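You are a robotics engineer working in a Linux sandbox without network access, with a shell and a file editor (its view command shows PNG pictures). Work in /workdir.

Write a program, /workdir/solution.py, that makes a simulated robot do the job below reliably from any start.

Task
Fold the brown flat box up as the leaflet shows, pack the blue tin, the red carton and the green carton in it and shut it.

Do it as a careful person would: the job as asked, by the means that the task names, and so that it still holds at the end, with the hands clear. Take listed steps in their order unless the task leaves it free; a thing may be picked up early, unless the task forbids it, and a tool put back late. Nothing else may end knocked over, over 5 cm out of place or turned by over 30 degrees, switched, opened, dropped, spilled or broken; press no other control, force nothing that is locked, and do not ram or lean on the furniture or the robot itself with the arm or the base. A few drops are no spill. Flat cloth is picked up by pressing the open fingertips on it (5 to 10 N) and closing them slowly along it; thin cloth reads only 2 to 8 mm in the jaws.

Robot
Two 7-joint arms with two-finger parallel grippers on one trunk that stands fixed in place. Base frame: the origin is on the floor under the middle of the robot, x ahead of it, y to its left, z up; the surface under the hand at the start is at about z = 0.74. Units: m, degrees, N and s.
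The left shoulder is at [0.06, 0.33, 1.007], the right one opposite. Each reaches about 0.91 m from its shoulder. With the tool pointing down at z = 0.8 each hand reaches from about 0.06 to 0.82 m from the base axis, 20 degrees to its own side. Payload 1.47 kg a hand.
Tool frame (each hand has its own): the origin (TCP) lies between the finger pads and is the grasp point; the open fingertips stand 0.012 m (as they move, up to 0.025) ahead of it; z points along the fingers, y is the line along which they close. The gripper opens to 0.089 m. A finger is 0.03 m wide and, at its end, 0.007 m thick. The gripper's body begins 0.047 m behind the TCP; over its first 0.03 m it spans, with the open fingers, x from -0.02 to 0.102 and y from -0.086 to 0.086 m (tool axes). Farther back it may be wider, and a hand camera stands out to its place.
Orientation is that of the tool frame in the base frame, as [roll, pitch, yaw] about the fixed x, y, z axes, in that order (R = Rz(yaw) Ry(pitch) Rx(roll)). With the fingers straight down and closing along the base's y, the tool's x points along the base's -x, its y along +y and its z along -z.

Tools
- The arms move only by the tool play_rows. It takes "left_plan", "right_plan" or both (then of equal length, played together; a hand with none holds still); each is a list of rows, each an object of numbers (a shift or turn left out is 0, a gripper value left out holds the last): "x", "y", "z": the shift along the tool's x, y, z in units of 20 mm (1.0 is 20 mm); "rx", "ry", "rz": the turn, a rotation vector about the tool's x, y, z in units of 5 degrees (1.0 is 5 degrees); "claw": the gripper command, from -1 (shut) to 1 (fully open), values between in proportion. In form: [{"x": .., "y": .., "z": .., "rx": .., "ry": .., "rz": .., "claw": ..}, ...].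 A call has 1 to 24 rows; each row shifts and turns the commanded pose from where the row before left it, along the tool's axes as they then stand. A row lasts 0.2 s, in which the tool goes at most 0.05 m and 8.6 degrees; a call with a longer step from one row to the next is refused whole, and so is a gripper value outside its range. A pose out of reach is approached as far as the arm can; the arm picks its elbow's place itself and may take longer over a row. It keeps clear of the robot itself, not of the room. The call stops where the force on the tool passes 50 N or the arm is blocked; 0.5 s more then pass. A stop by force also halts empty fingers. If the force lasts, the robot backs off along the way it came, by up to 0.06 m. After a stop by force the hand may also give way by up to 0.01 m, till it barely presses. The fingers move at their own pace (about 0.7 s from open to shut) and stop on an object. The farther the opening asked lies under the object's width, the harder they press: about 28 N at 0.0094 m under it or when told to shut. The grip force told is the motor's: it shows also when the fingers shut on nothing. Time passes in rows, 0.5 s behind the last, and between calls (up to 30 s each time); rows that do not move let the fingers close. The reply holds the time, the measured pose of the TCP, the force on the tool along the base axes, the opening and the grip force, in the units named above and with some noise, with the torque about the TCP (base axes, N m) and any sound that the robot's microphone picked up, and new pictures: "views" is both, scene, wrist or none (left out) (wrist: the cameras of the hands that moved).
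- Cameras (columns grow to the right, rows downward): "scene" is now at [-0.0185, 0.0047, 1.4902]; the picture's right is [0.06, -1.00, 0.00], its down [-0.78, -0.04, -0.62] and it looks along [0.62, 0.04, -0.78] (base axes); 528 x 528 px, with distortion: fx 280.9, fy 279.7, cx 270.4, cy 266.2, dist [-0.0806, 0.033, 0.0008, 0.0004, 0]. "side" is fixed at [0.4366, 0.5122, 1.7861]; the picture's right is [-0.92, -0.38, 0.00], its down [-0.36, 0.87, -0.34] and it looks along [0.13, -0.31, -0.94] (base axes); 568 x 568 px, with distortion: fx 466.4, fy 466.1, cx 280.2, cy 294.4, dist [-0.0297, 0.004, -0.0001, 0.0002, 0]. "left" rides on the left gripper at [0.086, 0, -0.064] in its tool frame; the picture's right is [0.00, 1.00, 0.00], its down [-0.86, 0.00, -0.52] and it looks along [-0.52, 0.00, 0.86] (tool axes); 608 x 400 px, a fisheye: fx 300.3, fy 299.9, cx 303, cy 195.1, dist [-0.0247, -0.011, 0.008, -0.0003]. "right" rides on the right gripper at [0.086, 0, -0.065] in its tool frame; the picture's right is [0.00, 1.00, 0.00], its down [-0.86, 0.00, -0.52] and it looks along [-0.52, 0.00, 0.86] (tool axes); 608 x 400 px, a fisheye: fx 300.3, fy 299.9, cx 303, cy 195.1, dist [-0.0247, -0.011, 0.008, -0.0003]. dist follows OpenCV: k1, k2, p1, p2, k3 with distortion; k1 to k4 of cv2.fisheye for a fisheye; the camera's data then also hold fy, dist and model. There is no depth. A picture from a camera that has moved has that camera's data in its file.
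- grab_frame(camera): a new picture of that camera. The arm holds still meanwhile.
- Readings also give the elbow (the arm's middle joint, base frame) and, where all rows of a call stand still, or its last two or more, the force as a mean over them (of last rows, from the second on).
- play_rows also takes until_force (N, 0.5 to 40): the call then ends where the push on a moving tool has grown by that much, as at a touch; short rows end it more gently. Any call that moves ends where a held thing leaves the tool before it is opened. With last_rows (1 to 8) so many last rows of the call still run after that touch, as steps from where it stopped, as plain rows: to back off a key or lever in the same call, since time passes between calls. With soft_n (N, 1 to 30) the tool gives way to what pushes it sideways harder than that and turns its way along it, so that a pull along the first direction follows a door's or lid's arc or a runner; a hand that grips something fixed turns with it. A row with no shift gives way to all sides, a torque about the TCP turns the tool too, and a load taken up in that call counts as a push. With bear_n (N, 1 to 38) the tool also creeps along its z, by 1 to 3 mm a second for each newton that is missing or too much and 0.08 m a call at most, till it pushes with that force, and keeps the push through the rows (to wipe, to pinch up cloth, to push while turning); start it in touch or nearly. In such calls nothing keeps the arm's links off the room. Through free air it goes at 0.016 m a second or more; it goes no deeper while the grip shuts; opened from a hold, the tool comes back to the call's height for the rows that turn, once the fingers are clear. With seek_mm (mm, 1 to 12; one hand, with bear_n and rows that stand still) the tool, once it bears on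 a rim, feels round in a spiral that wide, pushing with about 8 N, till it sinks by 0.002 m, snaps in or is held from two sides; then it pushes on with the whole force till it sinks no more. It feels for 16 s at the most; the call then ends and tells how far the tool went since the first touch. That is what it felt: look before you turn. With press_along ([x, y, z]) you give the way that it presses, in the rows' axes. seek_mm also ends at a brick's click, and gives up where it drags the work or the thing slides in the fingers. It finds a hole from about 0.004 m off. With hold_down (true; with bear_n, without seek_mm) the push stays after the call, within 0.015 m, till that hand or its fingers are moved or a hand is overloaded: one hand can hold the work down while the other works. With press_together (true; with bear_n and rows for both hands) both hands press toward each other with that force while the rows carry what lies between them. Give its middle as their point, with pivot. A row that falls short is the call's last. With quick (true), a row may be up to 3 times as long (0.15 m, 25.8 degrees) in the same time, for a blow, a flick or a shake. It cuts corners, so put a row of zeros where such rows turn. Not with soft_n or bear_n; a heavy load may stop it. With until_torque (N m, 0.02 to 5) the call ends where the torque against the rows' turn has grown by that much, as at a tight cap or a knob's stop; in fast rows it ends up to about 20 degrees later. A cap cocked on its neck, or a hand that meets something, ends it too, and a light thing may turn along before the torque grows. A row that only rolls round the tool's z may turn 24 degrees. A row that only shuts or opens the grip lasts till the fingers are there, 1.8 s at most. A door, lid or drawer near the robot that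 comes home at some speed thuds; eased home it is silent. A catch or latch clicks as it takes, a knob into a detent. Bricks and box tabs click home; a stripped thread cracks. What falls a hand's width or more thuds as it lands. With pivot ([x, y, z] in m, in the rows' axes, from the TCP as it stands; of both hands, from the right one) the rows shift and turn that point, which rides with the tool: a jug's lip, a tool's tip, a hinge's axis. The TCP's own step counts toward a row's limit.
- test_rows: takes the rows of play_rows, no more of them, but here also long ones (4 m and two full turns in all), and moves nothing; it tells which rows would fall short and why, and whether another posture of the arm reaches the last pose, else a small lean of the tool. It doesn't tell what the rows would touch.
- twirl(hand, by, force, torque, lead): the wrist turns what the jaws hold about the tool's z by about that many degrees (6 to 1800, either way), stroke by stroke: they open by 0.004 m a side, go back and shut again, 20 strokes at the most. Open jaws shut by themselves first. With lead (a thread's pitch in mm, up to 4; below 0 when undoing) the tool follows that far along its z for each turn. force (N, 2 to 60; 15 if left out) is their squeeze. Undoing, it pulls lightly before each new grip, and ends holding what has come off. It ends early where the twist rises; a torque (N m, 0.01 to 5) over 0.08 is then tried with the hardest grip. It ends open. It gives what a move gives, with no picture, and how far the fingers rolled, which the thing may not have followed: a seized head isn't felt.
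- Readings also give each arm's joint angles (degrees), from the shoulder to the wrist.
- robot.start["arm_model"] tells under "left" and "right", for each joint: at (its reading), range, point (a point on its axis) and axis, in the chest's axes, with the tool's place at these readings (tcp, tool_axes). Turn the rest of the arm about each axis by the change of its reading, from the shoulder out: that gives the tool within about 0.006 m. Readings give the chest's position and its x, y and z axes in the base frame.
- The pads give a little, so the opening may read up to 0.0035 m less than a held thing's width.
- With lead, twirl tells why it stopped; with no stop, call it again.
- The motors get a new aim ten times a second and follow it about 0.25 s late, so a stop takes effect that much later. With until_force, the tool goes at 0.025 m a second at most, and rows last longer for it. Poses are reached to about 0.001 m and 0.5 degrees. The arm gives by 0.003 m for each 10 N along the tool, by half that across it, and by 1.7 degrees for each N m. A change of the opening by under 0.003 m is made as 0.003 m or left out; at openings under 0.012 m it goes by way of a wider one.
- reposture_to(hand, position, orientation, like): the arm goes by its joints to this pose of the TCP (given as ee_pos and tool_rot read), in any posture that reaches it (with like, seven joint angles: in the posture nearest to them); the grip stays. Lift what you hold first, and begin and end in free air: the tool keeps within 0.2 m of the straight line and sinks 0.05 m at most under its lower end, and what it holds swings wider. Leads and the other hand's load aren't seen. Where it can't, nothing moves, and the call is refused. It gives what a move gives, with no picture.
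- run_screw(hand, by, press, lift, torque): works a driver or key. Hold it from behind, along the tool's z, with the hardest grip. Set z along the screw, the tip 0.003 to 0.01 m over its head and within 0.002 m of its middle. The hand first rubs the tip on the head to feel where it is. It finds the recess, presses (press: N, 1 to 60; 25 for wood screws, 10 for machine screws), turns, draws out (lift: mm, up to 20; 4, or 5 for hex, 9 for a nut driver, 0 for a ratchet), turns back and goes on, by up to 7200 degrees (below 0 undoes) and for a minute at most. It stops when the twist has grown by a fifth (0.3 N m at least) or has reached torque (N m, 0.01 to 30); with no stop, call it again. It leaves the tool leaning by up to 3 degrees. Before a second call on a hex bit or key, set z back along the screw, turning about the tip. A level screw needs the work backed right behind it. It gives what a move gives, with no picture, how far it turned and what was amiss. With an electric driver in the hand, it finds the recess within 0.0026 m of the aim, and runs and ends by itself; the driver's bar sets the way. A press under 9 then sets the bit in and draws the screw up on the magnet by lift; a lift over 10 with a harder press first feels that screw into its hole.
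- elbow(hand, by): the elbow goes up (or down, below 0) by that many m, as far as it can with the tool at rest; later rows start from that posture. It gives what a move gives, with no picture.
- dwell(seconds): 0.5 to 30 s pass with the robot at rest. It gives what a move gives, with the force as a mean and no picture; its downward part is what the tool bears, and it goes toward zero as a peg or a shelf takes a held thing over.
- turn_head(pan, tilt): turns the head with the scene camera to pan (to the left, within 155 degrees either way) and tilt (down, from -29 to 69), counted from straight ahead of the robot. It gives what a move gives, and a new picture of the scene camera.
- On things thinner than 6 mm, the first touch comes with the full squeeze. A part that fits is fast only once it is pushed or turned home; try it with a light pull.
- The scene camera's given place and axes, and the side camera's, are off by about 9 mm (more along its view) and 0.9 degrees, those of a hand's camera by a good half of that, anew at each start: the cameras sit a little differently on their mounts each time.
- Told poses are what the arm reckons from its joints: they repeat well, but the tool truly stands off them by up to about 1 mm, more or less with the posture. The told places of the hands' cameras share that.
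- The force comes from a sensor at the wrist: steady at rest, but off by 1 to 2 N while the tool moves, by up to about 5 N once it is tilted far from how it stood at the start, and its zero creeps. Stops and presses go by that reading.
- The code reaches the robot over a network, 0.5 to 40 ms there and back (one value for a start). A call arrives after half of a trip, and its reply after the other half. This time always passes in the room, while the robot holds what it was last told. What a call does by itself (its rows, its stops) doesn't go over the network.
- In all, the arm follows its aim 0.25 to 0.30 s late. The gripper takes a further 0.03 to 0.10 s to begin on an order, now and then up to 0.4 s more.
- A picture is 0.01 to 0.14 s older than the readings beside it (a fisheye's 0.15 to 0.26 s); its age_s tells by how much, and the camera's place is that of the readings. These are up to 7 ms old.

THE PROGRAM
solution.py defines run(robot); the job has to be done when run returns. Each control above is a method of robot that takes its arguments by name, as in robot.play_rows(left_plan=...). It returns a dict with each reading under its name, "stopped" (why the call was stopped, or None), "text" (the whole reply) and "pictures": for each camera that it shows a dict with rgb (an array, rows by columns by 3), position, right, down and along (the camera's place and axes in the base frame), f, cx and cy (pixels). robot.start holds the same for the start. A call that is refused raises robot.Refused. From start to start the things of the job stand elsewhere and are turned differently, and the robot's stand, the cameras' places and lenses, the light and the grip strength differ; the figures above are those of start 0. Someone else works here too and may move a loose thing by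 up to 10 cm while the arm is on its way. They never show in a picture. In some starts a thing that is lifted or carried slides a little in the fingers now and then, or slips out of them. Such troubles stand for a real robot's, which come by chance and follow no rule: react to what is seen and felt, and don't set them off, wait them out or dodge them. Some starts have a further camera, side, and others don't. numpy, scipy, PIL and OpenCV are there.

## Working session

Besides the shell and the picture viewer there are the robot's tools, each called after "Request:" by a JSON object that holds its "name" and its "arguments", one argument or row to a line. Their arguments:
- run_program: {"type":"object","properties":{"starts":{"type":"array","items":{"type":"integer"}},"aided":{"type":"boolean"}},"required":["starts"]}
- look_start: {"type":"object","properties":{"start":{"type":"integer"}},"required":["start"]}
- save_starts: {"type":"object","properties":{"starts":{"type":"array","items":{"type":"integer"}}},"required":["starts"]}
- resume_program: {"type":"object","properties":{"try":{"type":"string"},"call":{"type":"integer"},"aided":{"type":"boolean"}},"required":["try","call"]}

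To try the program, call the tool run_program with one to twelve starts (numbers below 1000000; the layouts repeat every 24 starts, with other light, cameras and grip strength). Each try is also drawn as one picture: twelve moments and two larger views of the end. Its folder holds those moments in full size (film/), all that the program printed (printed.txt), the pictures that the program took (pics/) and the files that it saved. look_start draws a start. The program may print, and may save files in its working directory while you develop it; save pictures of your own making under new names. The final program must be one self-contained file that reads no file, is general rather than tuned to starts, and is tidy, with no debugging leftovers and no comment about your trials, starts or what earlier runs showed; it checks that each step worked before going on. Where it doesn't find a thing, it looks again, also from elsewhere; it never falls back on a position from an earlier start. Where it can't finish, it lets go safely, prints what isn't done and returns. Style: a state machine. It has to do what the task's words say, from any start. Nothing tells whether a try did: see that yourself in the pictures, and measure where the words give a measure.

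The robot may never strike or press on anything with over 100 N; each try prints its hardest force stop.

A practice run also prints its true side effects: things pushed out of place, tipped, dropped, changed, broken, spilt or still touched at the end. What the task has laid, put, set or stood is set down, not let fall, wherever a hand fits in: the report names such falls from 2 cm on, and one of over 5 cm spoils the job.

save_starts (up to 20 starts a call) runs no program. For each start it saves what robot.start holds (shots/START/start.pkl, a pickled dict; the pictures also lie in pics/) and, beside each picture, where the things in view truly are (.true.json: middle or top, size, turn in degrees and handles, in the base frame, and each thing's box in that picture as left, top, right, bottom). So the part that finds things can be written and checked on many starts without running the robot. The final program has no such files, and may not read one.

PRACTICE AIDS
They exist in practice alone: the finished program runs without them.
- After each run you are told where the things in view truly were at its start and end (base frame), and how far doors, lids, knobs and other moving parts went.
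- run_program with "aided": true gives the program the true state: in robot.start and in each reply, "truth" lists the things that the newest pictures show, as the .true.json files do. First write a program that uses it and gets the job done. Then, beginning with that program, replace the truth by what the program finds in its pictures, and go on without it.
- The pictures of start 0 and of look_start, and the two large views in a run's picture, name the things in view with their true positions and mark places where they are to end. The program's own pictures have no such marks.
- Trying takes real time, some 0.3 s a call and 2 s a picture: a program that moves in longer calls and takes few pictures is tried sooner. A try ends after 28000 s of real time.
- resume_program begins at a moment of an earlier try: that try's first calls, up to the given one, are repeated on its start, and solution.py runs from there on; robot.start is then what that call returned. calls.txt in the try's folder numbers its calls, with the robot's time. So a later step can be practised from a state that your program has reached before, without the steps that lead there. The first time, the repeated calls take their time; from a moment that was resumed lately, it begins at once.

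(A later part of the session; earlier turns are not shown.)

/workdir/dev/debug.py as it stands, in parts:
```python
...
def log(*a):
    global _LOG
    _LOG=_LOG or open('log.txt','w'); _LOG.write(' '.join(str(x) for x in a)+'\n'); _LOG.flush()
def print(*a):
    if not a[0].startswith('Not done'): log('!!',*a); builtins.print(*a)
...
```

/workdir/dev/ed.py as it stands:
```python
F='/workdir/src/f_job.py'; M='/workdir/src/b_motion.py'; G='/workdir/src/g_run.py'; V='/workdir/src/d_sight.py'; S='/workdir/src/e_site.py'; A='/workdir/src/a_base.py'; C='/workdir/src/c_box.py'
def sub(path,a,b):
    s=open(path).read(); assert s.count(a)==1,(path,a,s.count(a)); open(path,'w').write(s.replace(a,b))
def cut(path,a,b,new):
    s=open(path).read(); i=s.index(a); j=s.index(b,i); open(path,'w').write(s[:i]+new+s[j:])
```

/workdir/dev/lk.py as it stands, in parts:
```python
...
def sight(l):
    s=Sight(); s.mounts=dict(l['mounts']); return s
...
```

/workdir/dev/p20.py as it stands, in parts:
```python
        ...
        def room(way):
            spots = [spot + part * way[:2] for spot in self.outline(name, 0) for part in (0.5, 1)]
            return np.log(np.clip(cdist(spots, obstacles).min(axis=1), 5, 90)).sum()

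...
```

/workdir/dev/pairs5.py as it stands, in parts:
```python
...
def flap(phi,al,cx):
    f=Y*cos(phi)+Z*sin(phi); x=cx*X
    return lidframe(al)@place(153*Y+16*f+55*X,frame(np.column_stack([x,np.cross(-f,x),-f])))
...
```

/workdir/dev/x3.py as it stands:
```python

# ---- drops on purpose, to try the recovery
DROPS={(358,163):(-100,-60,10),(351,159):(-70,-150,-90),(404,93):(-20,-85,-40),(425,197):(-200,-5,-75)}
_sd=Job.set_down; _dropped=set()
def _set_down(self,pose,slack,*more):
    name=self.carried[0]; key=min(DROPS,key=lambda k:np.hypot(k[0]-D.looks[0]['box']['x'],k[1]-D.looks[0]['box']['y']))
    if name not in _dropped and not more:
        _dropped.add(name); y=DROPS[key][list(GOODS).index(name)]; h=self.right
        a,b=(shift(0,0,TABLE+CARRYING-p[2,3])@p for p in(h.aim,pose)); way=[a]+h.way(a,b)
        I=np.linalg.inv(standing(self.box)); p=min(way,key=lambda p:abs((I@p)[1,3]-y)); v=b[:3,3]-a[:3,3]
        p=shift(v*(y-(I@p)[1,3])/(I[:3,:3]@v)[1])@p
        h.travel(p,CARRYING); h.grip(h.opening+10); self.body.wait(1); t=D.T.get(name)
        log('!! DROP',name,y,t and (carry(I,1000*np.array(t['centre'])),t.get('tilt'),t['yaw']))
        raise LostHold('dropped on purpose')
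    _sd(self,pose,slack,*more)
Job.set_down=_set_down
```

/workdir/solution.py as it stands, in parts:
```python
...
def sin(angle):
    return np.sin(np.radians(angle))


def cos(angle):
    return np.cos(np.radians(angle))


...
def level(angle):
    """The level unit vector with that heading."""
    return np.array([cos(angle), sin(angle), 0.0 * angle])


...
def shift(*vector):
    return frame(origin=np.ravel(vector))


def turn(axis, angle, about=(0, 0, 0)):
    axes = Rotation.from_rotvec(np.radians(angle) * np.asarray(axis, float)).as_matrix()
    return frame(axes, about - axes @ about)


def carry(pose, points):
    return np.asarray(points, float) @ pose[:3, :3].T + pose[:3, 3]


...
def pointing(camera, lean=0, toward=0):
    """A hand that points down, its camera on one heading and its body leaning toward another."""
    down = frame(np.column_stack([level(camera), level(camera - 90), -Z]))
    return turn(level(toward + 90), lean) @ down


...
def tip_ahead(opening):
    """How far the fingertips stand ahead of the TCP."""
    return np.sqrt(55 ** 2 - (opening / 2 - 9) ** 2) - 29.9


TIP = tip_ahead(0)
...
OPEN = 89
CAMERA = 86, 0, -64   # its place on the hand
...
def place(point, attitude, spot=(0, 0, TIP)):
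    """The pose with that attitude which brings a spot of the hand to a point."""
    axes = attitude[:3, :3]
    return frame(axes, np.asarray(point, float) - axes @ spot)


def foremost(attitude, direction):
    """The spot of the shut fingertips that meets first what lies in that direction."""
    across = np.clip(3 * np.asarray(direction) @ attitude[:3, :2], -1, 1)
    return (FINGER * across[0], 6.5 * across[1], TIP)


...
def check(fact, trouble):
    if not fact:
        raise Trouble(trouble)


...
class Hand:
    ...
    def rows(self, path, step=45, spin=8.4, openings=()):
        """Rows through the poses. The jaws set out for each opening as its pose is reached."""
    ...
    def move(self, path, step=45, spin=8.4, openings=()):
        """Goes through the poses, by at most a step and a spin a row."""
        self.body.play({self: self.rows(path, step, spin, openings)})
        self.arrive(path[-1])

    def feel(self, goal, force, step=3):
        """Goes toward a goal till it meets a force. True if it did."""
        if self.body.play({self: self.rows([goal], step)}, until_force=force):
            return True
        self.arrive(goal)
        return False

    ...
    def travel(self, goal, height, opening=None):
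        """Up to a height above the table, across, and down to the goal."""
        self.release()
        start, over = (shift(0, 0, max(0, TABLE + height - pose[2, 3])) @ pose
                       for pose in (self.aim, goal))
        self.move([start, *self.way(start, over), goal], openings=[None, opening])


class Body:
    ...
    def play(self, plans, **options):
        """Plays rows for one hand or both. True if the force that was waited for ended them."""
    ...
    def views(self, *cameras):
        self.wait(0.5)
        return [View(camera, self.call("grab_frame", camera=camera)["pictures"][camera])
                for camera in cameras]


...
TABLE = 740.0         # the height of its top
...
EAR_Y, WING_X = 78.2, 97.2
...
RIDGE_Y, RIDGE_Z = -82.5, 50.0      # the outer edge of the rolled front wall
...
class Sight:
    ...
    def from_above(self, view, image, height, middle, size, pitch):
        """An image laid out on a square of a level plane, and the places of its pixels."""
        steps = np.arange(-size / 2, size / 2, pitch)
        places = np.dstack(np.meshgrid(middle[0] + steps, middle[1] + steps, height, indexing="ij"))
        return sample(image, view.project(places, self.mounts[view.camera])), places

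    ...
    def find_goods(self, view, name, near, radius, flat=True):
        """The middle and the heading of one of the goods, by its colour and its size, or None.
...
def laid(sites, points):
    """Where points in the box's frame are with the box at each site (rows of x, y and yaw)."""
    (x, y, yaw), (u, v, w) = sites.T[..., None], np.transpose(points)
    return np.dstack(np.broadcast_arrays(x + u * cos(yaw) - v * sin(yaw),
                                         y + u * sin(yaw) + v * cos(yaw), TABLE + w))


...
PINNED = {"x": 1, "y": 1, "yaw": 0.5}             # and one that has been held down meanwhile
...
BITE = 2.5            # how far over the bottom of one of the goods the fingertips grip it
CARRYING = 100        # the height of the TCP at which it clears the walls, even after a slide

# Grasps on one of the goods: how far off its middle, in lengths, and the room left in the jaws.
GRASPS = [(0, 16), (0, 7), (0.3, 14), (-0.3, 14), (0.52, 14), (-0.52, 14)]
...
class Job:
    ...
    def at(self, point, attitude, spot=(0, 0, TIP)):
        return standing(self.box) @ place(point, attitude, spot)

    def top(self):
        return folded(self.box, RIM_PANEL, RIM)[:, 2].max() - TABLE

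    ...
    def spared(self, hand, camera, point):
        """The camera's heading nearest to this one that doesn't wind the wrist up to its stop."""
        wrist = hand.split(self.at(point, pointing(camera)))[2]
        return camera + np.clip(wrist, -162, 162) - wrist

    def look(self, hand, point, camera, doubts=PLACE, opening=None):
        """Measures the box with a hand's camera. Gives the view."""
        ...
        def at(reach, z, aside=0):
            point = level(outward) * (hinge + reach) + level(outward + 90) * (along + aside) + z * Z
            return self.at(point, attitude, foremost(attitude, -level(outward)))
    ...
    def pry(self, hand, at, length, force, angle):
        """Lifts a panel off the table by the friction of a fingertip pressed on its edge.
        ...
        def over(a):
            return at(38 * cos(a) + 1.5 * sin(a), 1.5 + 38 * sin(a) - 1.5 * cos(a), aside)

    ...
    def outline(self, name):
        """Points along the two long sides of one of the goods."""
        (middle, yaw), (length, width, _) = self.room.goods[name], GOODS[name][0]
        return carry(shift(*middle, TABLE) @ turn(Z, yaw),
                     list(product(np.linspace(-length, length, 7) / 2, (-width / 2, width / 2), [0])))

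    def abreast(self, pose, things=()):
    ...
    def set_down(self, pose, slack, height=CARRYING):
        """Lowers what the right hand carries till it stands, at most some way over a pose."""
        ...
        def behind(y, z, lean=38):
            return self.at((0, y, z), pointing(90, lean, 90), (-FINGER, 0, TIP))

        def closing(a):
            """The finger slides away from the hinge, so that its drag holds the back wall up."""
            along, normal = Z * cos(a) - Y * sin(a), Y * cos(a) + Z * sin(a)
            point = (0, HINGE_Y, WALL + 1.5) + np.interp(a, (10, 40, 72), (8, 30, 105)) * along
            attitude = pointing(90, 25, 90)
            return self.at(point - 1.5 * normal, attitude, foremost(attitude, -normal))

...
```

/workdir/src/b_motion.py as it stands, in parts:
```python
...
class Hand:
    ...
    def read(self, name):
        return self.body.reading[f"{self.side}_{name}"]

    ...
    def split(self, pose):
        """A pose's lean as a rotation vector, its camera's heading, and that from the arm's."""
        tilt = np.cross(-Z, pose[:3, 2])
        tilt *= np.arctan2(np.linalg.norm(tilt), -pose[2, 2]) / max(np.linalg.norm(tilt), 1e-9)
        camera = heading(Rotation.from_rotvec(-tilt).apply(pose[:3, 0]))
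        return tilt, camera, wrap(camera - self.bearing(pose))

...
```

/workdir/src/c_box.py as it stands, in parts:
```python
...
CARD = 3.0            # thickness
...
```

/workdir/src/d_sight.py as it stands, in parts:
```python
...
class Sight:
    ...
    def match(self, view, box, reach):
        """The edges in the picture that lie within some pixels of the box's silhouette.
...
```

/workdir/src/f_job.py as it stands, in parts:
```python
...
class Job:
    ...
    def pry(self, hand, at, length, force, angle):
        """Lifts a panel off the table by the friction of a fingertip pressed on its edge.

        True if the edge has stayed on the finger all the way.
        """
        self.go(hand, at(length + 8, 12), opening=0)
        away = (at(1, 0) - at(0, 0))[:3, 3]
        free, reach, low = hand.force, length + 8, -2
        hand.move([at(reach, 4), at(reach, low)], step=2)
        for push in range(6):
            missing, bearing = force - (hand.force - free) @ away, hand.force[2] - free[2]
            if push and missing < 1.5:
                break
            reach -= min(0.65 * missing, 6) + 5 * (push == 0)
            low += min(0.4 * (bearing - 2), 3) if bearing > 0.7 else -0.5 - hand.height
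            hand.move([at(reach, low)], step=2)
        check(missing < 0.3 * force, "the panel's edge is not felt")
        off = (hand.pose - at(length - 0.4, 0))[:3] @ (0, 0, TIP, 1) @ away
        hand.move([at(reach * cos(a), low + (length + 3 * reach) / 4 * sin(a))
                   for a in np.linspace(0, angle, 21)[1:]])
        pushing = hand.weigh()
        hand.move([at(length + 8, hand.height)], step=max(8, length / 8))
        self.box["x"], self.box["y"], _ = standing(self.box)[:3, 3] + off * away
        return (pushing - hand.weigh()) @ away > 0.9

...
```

```bash
cd /workdir && python3 - <<'E'
import glob,re
for d in sorted(glob.glob('runs/04[0-9]*/')+glob.glob('runs/050*/')):
    fs=glob.glob(d+'**/log.txt',recursive=True)
    if not fs: continue
    L=open(fs[0]).read().split('\n'); step=None; seq=[]
    for l in L:
        if l.startswith('== '):
            step=int(l.split()[1])
        m=re.match(r'\d+ move/pry t\d+ [LR]\[([^\]]*)\] F\[([^\]]*)\]',l)
        if m and step in (1,3):
            p=[float(v) for v in m[1].split()]; F=[float(v) for v in m[2].split()]
            seq.append((p,F))
            if p[2]>20:
                print(d[5:-1],step,' '.join(f"z{p[2]:.1f}/F{abs(F[0]):.0f},{F[2]:.1f}" for p,F in seq if p[2]<20 or (p,F)==seq[-1]) if len(seq)>1 else '',end='\n' if len(seq)>1 else '') if len(seq)>1 else None
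                seq=[]
E
```

```text
040_start0 1 z0.3/F1,3.2 z0.1/F6,5.3 z0.3/F18,8.0 z40.2/F12,10.2
040_start0 3 z0.1/F0,2.3 z0.0/F3,2.3 z1.9/F12,-0.5 z1.4/F17,0.5 z37.4/F11,5.7
040_start16 1 z0.5/F0,5.9 z0.8/F4,2.7 z0.9/F11,4.3 z1.0/F14,3.6 z1.0/F15,1.1 z38.3/F13,7.9
040_start16 3 z0.2/F2,3.7 z0.6/F6,0.4 z2.2/F14,-0.1 z1.0/F17,0.3 z38.0/F12,7.3
040_start17 1 z0.2/F0,4.0 z0.1/F4,4.8 z0.2/F10,2.7 z0.3/F14,3.1 z0.3/F16,4.0 z37.2/F14,9.6
040_start17 3 z0.4/F1,3.9 z0.6/F5,1.1 z2.3/F13,-0.3 z0.9/F14,1.4 z1.1/F16,0.0 z37.5/F12,7.4
041_start16 1 z0.8/F0,5.5 z0.7/F4,4.2 z0.8/F11,4.3 z0.9/F14,2.7 z0.9/F15,3.1 z36.2/F16,10.4
041_start16 3 z0.2/F2,4.8 z0.3/F6,0.6 z2.7/F15,0.0 z38.8/F10,6.5
041_start2 1 z-0.3/F1,4.0 z0.0/F9,5.5 z0.2/F17,8.0 z40.6/F14,14.4
041_start2 3 z0.5/F1,3.5 z0.7/F7,1.3 z3.0/F15,-0.4 z38.9/F10,5.5
041_start4 1 z0.0/F1,5.4 z-0.1/F5,4.3 z0.0/F14,6.7 z0.1/F15,3.3 z36.7/F17,12.4
041_start4 3 z0.3/F1,4.1 z0.3/F4,0.5 z1.9/F12,-0.1 z1.5/F15,0.5 z36.8/F13,8.0
041_start6 1 z0.0/F1,3.7 z0.2/F4,3.2 z0.3/F10,0.9 z0.4/F16,1.0 z35.2/F14,8.2
041_start6 3 z0.1/F1,3.6 z0.2/F4,2.0 z2.2/F14,-0.3 z0.7/F15,1.3 z0.7/F15,2.5 z36.1/F14,8.5
044_start16 1 z0.6/F0,5.7 z0.8/F6,3.0 z0.9/F12,4.4 z1.0/F14,2.8 z1.0/F16,3.2 z36.3/F17,11.2
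044_start16 3 z0.2/F1,3.9 z0.2/F6,0.4 z2.9/F16,0.1 z38.6/F10,5.7
044_start2 1 z-0.2/F1,3.5 z0.1/F7,5.1 z0.3/F19,9.1 z38.7/F16,14.1
044_start2 3 z0.9/F2,3.6 z0.8/F6,1.4 z2.9/F15,-0.1 z39.4/F10,6.5
044_start4 1 z-0.4/F1,4.2 z-0.2/F5,4.4 z-0.1/F13,6.8 z0.0/F14,3.3 z0.1/F15,1.6 z37.8/F17,13.9
044_start4 3 z0.1/F2,3.3 z0.9/F6,0.2 z1.8/F14,-0.2 z0.5/F15,2.2 z36.3/F13,8.2
044_start6 1 z0.1/F0,4.2 z0.2/F5,1.3 z0.4/F12,0.2 z0.4/F14,1.3 z0.4/F15,0.8 z34.3/F15,8.1
044_start6 3 z0.4/F0,2.6 z0.4/F4,1.9 z1.9/F13,0.0 z0.8/F15,0.7 z36.7/F13,7.3
045_start0 1 z0.2/F2,5.0 z0.3/F7,5.5 z0.5/F19,9.2 z39.3/F14,11.6
045_start0 3 z0.0/F0,2.9 z0.3/F4,-0.1 z2.6/F14,-0.6 z0.6/F15,0.0 z36.6/F12,6.5
045_start14 1 z-0.8/F0,1.4 z-0.9/F7,5.5 z-0.7/F13,6.7 z-0.6/F15,3.6 z37.3/F16,12.9
045_start14 3 z-0.2/F1,4.3 z0.0/F5,0.8 z2.1/F14,-0.1 z0.9/F15,0.9 z36.6/F13,7.4
046_start12 1 z-0.1/F0,3.4 z0.0/F6,2.7 z0.1/F13,4.4 z0.1/F14,2.6 z0.2/F16,1.9 z36.6/F16,10.9
046_start12 3 z0.1/F2,5.3 z0.2/F5,-0.4 z2.3/F14,-0.2 z1.0/F16,0.7 z36.1/F13,7.8
046_start15 1 z-0.2/F0,4.7 z-0.1/F5,4.9 z0.1/F14,6.1 z0.2/F14,2.1 z0.2/F16,2.9 z37.2/F17,13.1
046_start15 3 z0.0/F1,3.9 z0.1/F6,1.8 z2.8/F15,0.0 z38.3/F11,6.5
046_start17 1 z0.2/F1,4.8 z0.0/F5,3.2 z0.1/F11,4.9 z0.2/F14,4.2 z0.3/F16,2.5 z35.6/F16,10.0
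046_start17 3 z0.5/F1,3.8 z0.6/F5,-0.3 z1.5/F12,-0.2 z1.1/F16,0.7 z36.7/F13,8.3
046_start9 1 z0.2/F0,4.2 z0.3/F4,1.5 z0.5/F11,0.2 z0.5/F14,2.3 z0.5/F15,1.5 z34.6/F16,8.9
046_start9 3 z-0.4/F1,3.9 z-0.2/F5,0.1 z2.2/F13,0.7 z0.6/F17,0.0 z35.9/F13,7.3
049_start12 1 z-0.2/F0,-0.3 z-0.2/F6,2.5 z0.0/F13,2.1 z0.0/F15,1.9 z36.1/F16,10.2
049_start12 3 z0.0/F1,3.2 z0.3/F5,-0.3 z2.6/F14,-0.2 z0.6/F15,0.8 z36.2/F13,7.9
049_start15 1 z-0.3/F2,5.0 z0.0/F5,4.3 z0.1/F14,6.2 z0.2/F14,1.1 z0.0/F15,1.7 z37.6/F16,13.1
049_start15 3 z-0.3/F1,4.2 z0.0/F6,1.7 z2.8/F14,0.0 z0.9/F16,0.9 z36.2/F14,8.2
049_start17 1 z0.2/F0,4.4 z0.0/F4,3.0 z0.2/F11,4.9 z0.2/F14,4.2 z0.3/F15,1.4 z35.2/F16,9.7
049_start17 3 z0.4/F2,3.4 z1.0/F5,-0.1 z1.9/F13,0.3 z1.2/F15,0.6 z37.1/F13,8.1
049_start9 1 z0.0/F1,4.3 z0.0/F5,1.7 z0.2/F11,0.5 z0.2/F14,0.6 z0.2/F16,1.9 z34.6/F16,8.9
049_start9 3 z-0.4/F1,2.3 z-0.3/F4,2.0 z1.0/F12,0.1 z1.2/F16,0.4 z36.3/F13,7.6
050_start25 1 z-0.1/F0,4.0 z0.1/F7,5.3 z0.3/F12,3.2 z0.3/F16,3.8 z36.0/F16,10.6
050_start25 3 z0.0/F1,2.9 z0.8/F6,0.0 z2.5/F15,0.0 z31.9/F0,0.0
050_start25 3 z-0.2/F1,2.6 z0.1/F4,1.8 z2.3/F12,0.2 z2.0/F16,1.7 z34.7/F10,5.9
050_start27 1 z-1.7/F0,0.1 z-0.8/F2,0.1 z-0.6/F10,1.1 z-0.6/F16,6.0 z33.7/F16,11.4
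050_start27 3 z-0.4/F1,3.0 z-0.4/F4,1.6 z1.9/F14,-0.6 z0.7/F16,-0.2 z36.6/F12,6.3
050_start29 1 z-0.5/F1,3.7 z-0.6/F9,8.4 z-0.4/F15,8.3 z38.3/F15,13.8
050_start29 3 z0.1/F2,4.9 z0.0/F5,2.2 z2.9/F15,-0.1 z32.2/F0,0.3
050_start31 1 z-0.3/F2,4.3 z-0.2/F3,5.8 z0.0/F11,4.6 z0.0/F15,4.8 z34.6/F18,12.2
050_start31 3 z-0.3/F1,4.4 z0.4/F7,-0.5 z2.7/F15,-0.4 z32.2/F0,-0.1
050_start32 1 z0.1/F0,4.8 z-0.1/F4,3.6 z0.0/F13,5.3 z0.1/F15,3.4 z36.8/F16,12.4
050_start32 3 z0.4/F2,5.5 z0.5/F4,2.4 z2.8/F14,-0.5 z1.0/F15,1.0 z37.2/F12,7.4
050_start34 1 z-0.2/F0,3.4 z-0.3/F3,4.6 z-0.2/F9,4.6 z-0.1/F13,3.2 z0.3/F15,3.8 z32.8/F18,9.6
050_start34 3 z0.2/F0,3.6 z0.3/F4,0.4 z1.9/F12,-0.3 z1.3/F15,0.7 z36.2/F13,7.0
050_start35 1 z-0.4/F1,2.2 z-0.4/F9,8.5 z-0.2/F14,6.2 z-0.0/F17,6.3 z40.3/F14,14.2
050_start35 3 z0.7/F0,2.0 z0.8/F4,0.3 z2.0/F13,-0.3 z1.5/F15,0.6 z37.0/F12,7.1
050_start37 1 z0.3/F1,3.8 z0.3/F7,6.5 z0.4/F13,5.8 z0.5/F16,4.9 z39.1/F14,11.8
050_start37 3 z-0.6/F1,2.9 z0.4/F8,0.1 z2.1/F15,0.7 z38.4/F10,6.7
```

```bash
cd /workdir && W=150 ./LL 050_start29 3 3 | sed -n 10,30p;  W=150 ./LL 050_start31 3 3 | sed -n 10,30p; W=170 ./LL 050_start27 22 22
```

```text
53 move/travel t106 L[144.6 6.9 86.2] F[0. 0. 0.4] |
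54 move/travel t107 L[159.5 -30.1 65.1] F[0. -0.3 0.6] |
LOOK 2 52/0.74 x 476>478.6 y 110>111.4 yaw 0>-0.4 FS 0>0.1
57 move/travel t110 L[172.2 -25.3 11. ] F[0. 0. 0.1] |
58 move/pry t112 L[172.5 -25.2 0.1] F[-1.6 0.9 4.9] |
59 move/pry t114 L[164. -24.9 0. ] F[4.8 -0.6 2.2] |
60 move/pry t115 L[163.6 -24.8 2.9] F[14.7 -2.7 -0.1] |
61 move/pry t120 L[138.3 -25.7 32.2] F[0.1 0.1 0.3] |
62 wait/weigh t121 |
63 move/pry t123 L[171.8 -25.5 31.4] F[0. -0.1 0. ] |
64 wait/weigh t124 |
65 move/travel t126 L[171.9 -25.5 15. ] F[-0. 0.2 0.3] |
66 move/push_up t127 L[171.9 -25.5 3.6] F[0.1 0. 0.4] |
67 move/push_up t131 L[118.5 -25. 37.1] F[2.5 0.1 -0.3] |
68 move/fold_sid t134 L[90.9 55.1 29.5] F[3.9 0.4 1.9] |
69 wait/fold_sid t140 l[90.5 55.1 29.2] F[3.6 0.5 1.7] r[-26.1 -26.8 5.5] F[-4.2 -0. 29.4] |
70 move/fold_sid t142 L[140. 54.3 37.4] F[0.3 -0.2 0.2] |
53 move/travel t104 L[159.9 -29.9 64.9] F[-0.2 0.3 -0.2] |
LOOK 2 49/0.69 x 388>388.0 y 260>264.0 yaw 3>3.1 FS 0>-0.0
56 move/travel t107 L[173.6 -25.7 12.1] F[0.3 0.3 0. ] |
57 move/pry t109 L[173.1 -26.2 -0.3] F[-1.1 1. 4.4] |
58 move/pry t110 L[165. -26.4 0.4] F[6.6 0.4 -0.5] |
59 move/pry t112 L[164.6 -26.5 2.7] F[14.9 -0. -0.4] |
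60 move/pry t116 L[139. -26.5 32.2] F[0. 0.1 -0.1] |
61 wait/weigh t118 |
62 move/pry t120 L[172.4 -26.1 32.3] F[-0.1 0. -0.2] |
63 wait/weigh t121 |
64 move/travel t122 L[172.9 -26. 16.2] F[-0.2 0.1 0. ] |
65 move/push_up t123 L[172.3 -26.4 4.5] F[-0.2 0.3 -0.3] |
66 move/push_up t128 L[120.5 -26.9 38.6] F[3.3 0.5 1.5] |
67 move/fold_sid t130 L[90.9 52.9 30.2] F[3.3 -1.3 1.6] |
68 wait/fold_sid t137 l[90.8 53. 30.1] F[3. -1. 1.6] r[-24.7 -27.8 6.1] F[-4.2 -0.7 29.2] |
69 move/fold_sid t138 L[139.7 54. 37.6] F[-0.1 0.4 -0.3] |
## /workdir/runs/050_start27
== 22 shut the lid call 323 try 0 real 1716
324 move/travel t660 R[-0.3 -90.9 81.4] F[0.2 -0.1 0.5] |
325 move/travel t661 L[30.2 224.8 166.1] F[0.2 1. 0. ] w88.9 |
LOOK 27 159/0.56 x 452>451.7 y 158>156.4 yaw 1>0.3 BW 11>10.9 LID 7>7.1
328 move/hold_rid t663 R[-0.8 -84.2 57.3] F[0.5 -0. 0.7] |
329 feel/hold_rid t665 R[-1.1 -83.6 46.9] F[-0. -0.6 0.4] TOUCH |
330 move/hold_rid t666 R[0.4 -83.1 58.1] F[0.2 -0. 1. ] |
331 feel/hold_rid t667 R[0.8 -83.8 48.8] F[0.1 -0.7 1. ] TOUCH |
332 move/hold_rid t668 R[1. -83.9 48.7] F[-2.1 -2.3 7.6] |
333 move/travel t671 L[-0.2 327.2 26.5] F[-0.1 0.4 0.5] r[1.1 -83.9 48.7] F[-1.8 -2.1 7.2] |
334 move/shut t674 L[-0.4 186.9 121.1] F[0.4 1.1 -0.1] r[1.3 -83.9 48.6] F[-1.4 -1.9 6.9] |
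335 move/shut t678 L[-0.3 92.8 51.3] F[1. 3.1 0.7] r[1.6 -83.9 48.8] F[-0.6 -2.1 7. ] |
336 wait/shut t684 l[-0.3 92.4 51.4] F[0. 2.6 0.4] r[1.7 -83.9 48.8] F[-0.6 -2.2 7.1] |
337 move/shut t685 L[0.2 74.5 66.2] F[0.4 2.5 0.8] r[1.7 -84. 48.8] F[-0.7 -2.1 7.2] |
338 feel/shut t687 L[-0.3 56.4 76. ] F[-0.1 1.6 1.3] r[1.7 -84. 48.7] F[-0.4 -2.3 6.8] |
339 feel/shut t689 L[-0.3 30.6 84.5] F[0.3 1.8 1.2] r[1.7 -84. 48.7] F[-0.4 -2. 6.8] |
340 feel/shut t691 L[-0.3 0.6 86.5] F[0.5 1.8 1.6] r[1.9 -84. 48.7] F[-0.6 -2.4 7.1] |
341 move/shut t693 l[0.1 1.2 87.8] F[-0.1 2.5 3.9] R[2. -85.3 48.9] F[-1.4 -4.2 8.1] |
342 feel/shut t694 L[-0.5 -12.8 86.1] F[0.4 3.1 2.6] r[2. -85.1 48.9] F[-1.1 -3.8 7.9] |
343 feel/shut t696 L[-0.2 -24.3 82.6] F[0.9 2.5 2.6] r[2. -85.1 48.9] F[-1.1 -3.9 7.9] |
344 feel/shut t697 L[0.3 -29. 77. ] F[-0.1 3.1 3.6] r[2.1 -85.1 48.9] F[-1.1 -3.7 7.9] |
345 feel/shut t698 L[0.2 -31.9 73.2] F[0.6 3.2 3.7] r[2.1 -85.5 48.9] F[-1.4 -4.5 8.2] |
346 move/shut t699 R[-1.6 -124.2 84.7] F[-0. -0.2 0.3] |
347 move/shut t702 L[-0.2 -37.5 52.2] F[-1.7 0.1 7.4] |
348 wait/shut t710 l[-0. -37.2 52.2] F[-1.6 0.8 6.9] r[-1.1 -124.3 84.9] F[0.1 -0.2 0.4] |
349 move/shut t712 L[-0.4 -36.8 69.6] F[0.2 0.7 0.3] |
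350 move/travel t714 R[-40.9 -219.6 129.6] F[-0.2 0.2 0.5] |
351 move/travel t719 L[-38.5 12.1 128.4] F[0.3 0.3 0.2] |
352 move/travel t722 L[-60.2 39.5 151. ] F[0.2 0.3 0. ] |
LOOK 28 103/0.75 x 452>451.7 y 162>159.6 yaw 1>0.2 BW 88>89.3 LID 89>88.8
END {} real 1943
```

```bash
cd /workdir/dev && PYTHONPATH=. python3 - <<'E'
from ed import *
sub(F,"            if push and missing < 1.5:\n","            if push and missing < 1.5 and hand.height < CARD / 2:\n")
E
cd /workdir; awk 'length>100{print FILENAME": "FNR": "$0}' src/*.py
```

```text
src/d_sight.py: 173:         """The box, looked for as far around as that: by its shape in warm colours, then by edges."""
src/d_sight.py: 178:         table = np.percentile(warmth[np.linalg.norm(places[..., :2] - (550, 100), axis=2) < 350], 25)
src/e_site.py: 26:     "right": stances(((-30, -170, 90), 50, -90), ((-30, -130, 20), 30, 90), ((140, -116, 60), 16, -72)),
src/e_site.py: 32:     "left": stances(((-125, 220, 120), 35, 100), ((-130, 205, 35), 0, 0), ((125, 240, 150), 30, 80)),
src/e_site.py: 54:         tones, places = sight.from_above(view, np.dstack([np.log(view.light + 10), 4 * view.warmth]),
src/e_site.py: 89:         cost += (np.clip(self.brink - laid(sites, needs["borne"])[..., 0], 0, None) ** 2).sum(1) / 25
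src/f_job.py: 31:         self.carried = None           # which of the goods the right hand has, and a pose to put it back
src/f_job.py: 110:         hand.move([at((0.98 * length - 1) * cos(a) + 1.5 * sin(a), max(0.85 * length * sin(a) - 5, 4))
src/f_job.py: 123:                            orientation=[180, 0, 60 * hand.outward], like=[0, -45, 0, 130, 0, 90, 60])
src/f_job.py: 202:         attitude = turn(Y, 5 * s) @ pointing(self.spared(hand, camera, (s * 104, e * 150, 0)), lean, 90 * e)
src/f_job.py: 207:             return self.at(point, attitude, foremost(attitude, -normal) * np.array([1, 1.7, 1]) - 5 * Z)
src/f_job.py: 224:             check(any(self.pry(hand, at, 102, 8.5, 50) for _ in range(4)), "the edge slips off the finger")
src/f_job.py: 248:             hand.move([at(rest * (1 - bend / 118), bend) for bend in np.linspace(begun, 120, 13)[1:]])
src/f_job.py: 342:         self.look(self.left, (-40, 200, self.top() + 60), 160, {**PINNED, "back wall": 3, "lid": 12}, 60)
src/f_job.py: 397:             x, z = WING_X + out + radius * cos(a) + 1.5 * sin(a), 1.5 + radius * sin(a) - 1.5 * cos(a)
src/f_job.py: 419:         """True if one of the goods lies flat where it was last seen or nearby, under the right hand."""
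src/f_job.py: 434:         """Finds one of the goods however it lies: near its last place, else anywhere on the table."""
src/f_job.py: 439:                 hand.travel(place((*middle, TABLE + 290), pointing(70, 22, -110), CAMERA), 200, OPEN)
src/f_job.py: 440:                 found = self.sight.find_goods(self.body.views("right")[0], name, middle, 200, flat=False)
src/f_job.py: 455:                      list(product(np.linspace(-length, length, 7) / 2, (-width / 2, width / 2), [0])))
src/f_job.py: 475:         self.body.play({hand: hand.rows([hand.aim] * 3 + [hand.aim @ shift(0, way, 0)], 2)}, bear_n=5)
src/f_job.py: 502:         self.carried = name, hand.aim if flat and not offset else at(8, self.room.homes[name] or found)
src/f_job.py: 555:                 self.set_down(self.at((*spot, CARD + BITE), pointing(0), (0, 0, tip_ahead(width))), 19)
src/f_job.py: 572:             check(hand.feel(self.at((0, RIDGE_Y - 1, RIDGE_Z - 9), attitude), 3), "no wall under the finger")
src/f_job.py: 581:         """The left hand pushes the lid over. The right one holds the tray and guides the flap in."""
src/f_job.py: 597:         left.move([behind(143, 85), behind(120, 52), behind(108, 50), behind(98, 54, 32), closing(10)], 10)
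src/f_job.py: 602:         right.move([turn(level(self.box["yaw"]), -27, carry(right.aim, (0, 0, TIP))) @ right.aim], spin=3)
```

```bash
cd /workdir && cp -r src dev/src_before_tidy && cd dev && PYTHONPATH=. python3 - <<'E'
from ed import *
sub(V,'"""The box, looked for as far around as that: by its shape in warm colours, then by edges."""','"""The box, looked for that far around: by its shape in warm colours, then by edges."""')
sub(V,'''        table = np.percentile(warmth[np.linalg.norm(places[..., :2] - (550, 100), axis=2) < 350], 25)
''','''        ahead = np.linalg.norm(places[..., :2] - (550, 100), axis=2) < 350
        table = np.percentile(warmth[ahead], 25)
''')
sub(S,'''((-30, -130, 20), 30, 90), ((140, -116, 60), 16, -72)),''','''((-30, -130, 20), 30, 90),
                     ((140, -116, 60), 16, -72)),''')
sub(S,'''((-130, 205, 35), 0, 0), ((125, 240, 150), 30, 80)),''','''((-130, 205, 35), 0, 0),
                    ((125, 240, 150), 30, 80)),''')
sub(S,'''        tones, places = sight.from_above(view, np.dstack([np.log(view.light + 10), 4 * view.warmth]),
                                         TABLE, (500, 100), 1600, self.PITCH)
''','''        tones = np.dstack([np.log(view.light + 10), 4 * view.warmth])
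        tones, places = sight.from_above(view, tones, TABLE, (500, 100), 1600, self.PITCH)
''')
sub(S,'''        cost += (np.clip(self.brink - laid(sites, needs["borne"])[..., 0], 0, None) ** 2).sum(1) / 25
''','''        overhang = np.clip(self.brink - laid(sites, needs["borne"])[..., 0], 0, None)
        cost += (overhang ** 2).sum(axis=1) / 25
''')
sub(F,'''        self.carried = None           # which of the goods the right hand has, and a pose to put it back
        self.laid = set()             # those that have been set down in their places
''','''        self.carried = None       # which of the goods the right hand has, and a pose to put it back
        self.laid = set()         # those that have been set down in their places
''')
sub(F,'''        hand.move([at((0.98 * length - 1) * cos(a) + 1.5 * sin(a), max(0.85 * length * sin(a) - 5, 4))
                   for a in range(5, 91, 5)], step=25)
''','''        wide, high = 0.98 * length - 1, 0.85 * length
        hand.move([at(wide * cos(a) + 1.5 * sin(a), max(high * sin(a) - 5, 4))
                   for a in range(5, 91, 5)], step=25)
''')
sub(F,'''                           orientation=[180, 0, 60 * hand.outward], like=[0, -45, 0, 130, 0, 90, 60])
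''','''                           orientation=[180, 0, 60 * hand.outward], like=RESTING)
''')
sub(F,'''CARRYING = 100        # the height of the TCP at which it clears the walls, even after a slide
''','''CARRYING = 100        # the height of the TCP at which it clears the walls, even after a slide
RESTING = [0, -45, 0, 130, 0, 90, 60]             # an arm's joint angles, about, when it stands back
''')
sub(F,'''        attitude = turn(Y, 5 * s) @ pointing(self.spared(hand, camera, (s * 104, e * 150, 0)), lean, 90 * e)
''','''        camera = self.spared(hand, camera, (s * 104, e * 150, 0))
        attitude = turn(Y, 5 * s) @ pointing(camera, lean, 90 * e)
''')
sub(F,'''            return self.at(point, attitude, foremost(attitude, -normal) * np.array([1, 1.7, 1]) - 5 * Z)
''','''            spot = foremost(attitude, -normal) * np.array([1, 1.7, 1]) - 5 * Z
            return self.at(point, attitude, spot)
''')
sub(F,'''            check(any(self.pry(hand, at, 102, 8.5, 50) for _ in range(4)), "the edge slips off the finger")
''','''            lifted = any(self.pry(hand, at, 102, 8.5, 50) for _ in range(4))
            check(lifted, "the edge slips off the finger")
''')
sub(F,'''            hand.move([at(rest * (1 - bend / 118), bend) for bend in np.linspace(begun, 120, 13)[1:]])
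''','''            hand.move([at(rest * (1 - bend / 118), bend)
                       for bend in np.linspace(begun, 120, 13)[1:]])
''')
sub(F,'''        self.look(self.left, (-40, 200, self.top() + 60), 160, {**PINNED, "back wall": 3, "lid": 12}, 60)
''','''        doubts = {**PINNED, "back wall": 3, "lid": 12}
        self.look(self.left, (-40, 200, self.top() + 60), 160, doubts, 60)
''')
sub(F,'''            x, z = WING_X + out + radius * cos(a) + 1.5 * sin(a), 1.5 + radius * sin(a) - 1.5 * cos(a)
''','''            x = WING_X + out + radius * cos(a) + 1.5 * sin(a)
            z = 1.5 + radius * sin(a) - 1.5 * cos(a)
''')
sub(F,'"""True if one of the goods lies flat where it was last seen or nearby, under the right hand."""','"""True if one of the goods lies flat near its last place, now under the right hand."""')
sub(F,'"""Finds one of the goods however it lies: near its last place, else anywhere on the table."""','"""Finds one of the goods however it lies: near its last place, else anywhere."""')
sub(F,'''                hand.travel(place((*middle, TABLE + 290), pointing(70, 22, -110), CAMERA), 200, OPEN)
                found = self.sight.find_goods(self.body.views("right")[0], name, middle, 200, flat=False)
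''','''                above = place((*middle, TABLE + 290), pointing(70, 22, -110), CAMERA)
                hand.travel(above, 200, OPEN)
                view, = self.body.views("right")
                found = self.sight.find_goods(view, name, middle, 200, flat=False)
''')
sub(F,'''        return carry(shift(*middle, TABLE) @ turn(Z, yaw),
                     list(product(np.linspace(-length, length, 7) / 2, (-width / 2, width / 2), [0])))
''','''        points = np.array(list(product(np.linspace(-length, length, 7), (-width, width), [0]))) / 2
        return carry(shift(*middle, TABLE) @ turn(Z, yaw), points)
''')
sub(F,'''        self.body.play({hand: hand.rows([hand.aim] * 3 + [hand.aim @ shift(0, way, 0)], 2)}, bear_n=5)
''','''        path = [hand.aim] * 3 + [hand.aim @ shift(0, way, 0)]
        self.body.play({hand: hand.rows(path, 2)}, bear_n=5)
''')
sub(F,'''        self.carried = name, hand.aim if flat and not offset else at(8, self.room.homes[name] or found)
''','''        home = at(8, self.room.homes[name] or found)
        self.carried = name, hand.aim if flat and not offset else home
''')
sub(F,'''                self.set_down(self.at((*spot, CARD + BITE), pointing(0), (0, 0, tip_ahead(width))), 19)
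''','''                goal = self.at((*spot, CARD + BITE), pointing(0), (0, 0, tip_ahead(width)))
                self.set_down(goal, 19)
''')
sub(F,'''            check(hand.feel(self.at((0, RIDGE_Y - 1, RIDGE_Z - 9), attitude), 3), "no wall under the finger")
''','''            touched = hand.feel(self.at((0, RIDGE_Y - 1, RIDGE_Z - 9), attitude), 3)
            check(touched, "no wall under the finger")
''')
sub(F,'"""The left hand pushes the lid over. The right one holds the tray and guides the flap in."""','"""The left hand pushes the lid over. The right one holds the tray and guides the flap."""')
sub(F,'''        left.move([behind(143, 85), behind(120, 52), behind(108, 50), behind(98, 54, 32), closing(10)], 10)
''','''        left.move([behind(143, 85), behind(120, 52), behind(108, 50), behind(98, 54, 32),
                   closing(10)], 10)
''')
sub(F,'''        right.move([turn(level(self.box["yaw"]), -27, carry(right.aim, (0, 0, TIP))) @ right.aim], spin=3)
''','''        fingertip = carry(right.aim, (0, 0, TIP))
        right.move([turn(level(self.box["yaw"]), -27, fingertip) @ right.aim], spin=3)
''')
E
cd /workdir; awk 'length>100{print FILENAME": "FNR": "$0}' src/*.py; ./B final; python3 -m pyflakes solution.py 2>&1 | head; ./B x=dev/x3.py
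```

```text
src/f_job.py: 11: RESTING = [0, -45, 0, 130, 0, 90, 60]             # an arm's joint angles, about, when it stands back
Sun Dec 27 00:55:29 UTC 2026
python3.13: No module named pyflakes
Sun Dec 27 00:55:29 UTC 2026
```

```bash
cd /workdir/dev && PYTHONPATH=. python3 - <<'E'
from ed import *
sub(F,"RESTING = [0, -45, 0, 130, 0, 90, 60]             # an arm's joint angles, about, when it stands back","RESTING = [0, -45, 0, 130, 0, 90, 60]             # the posture of an arm that stands back")
E
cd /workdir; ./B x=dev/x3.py
```

```text
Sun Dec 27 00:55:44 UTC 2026
```

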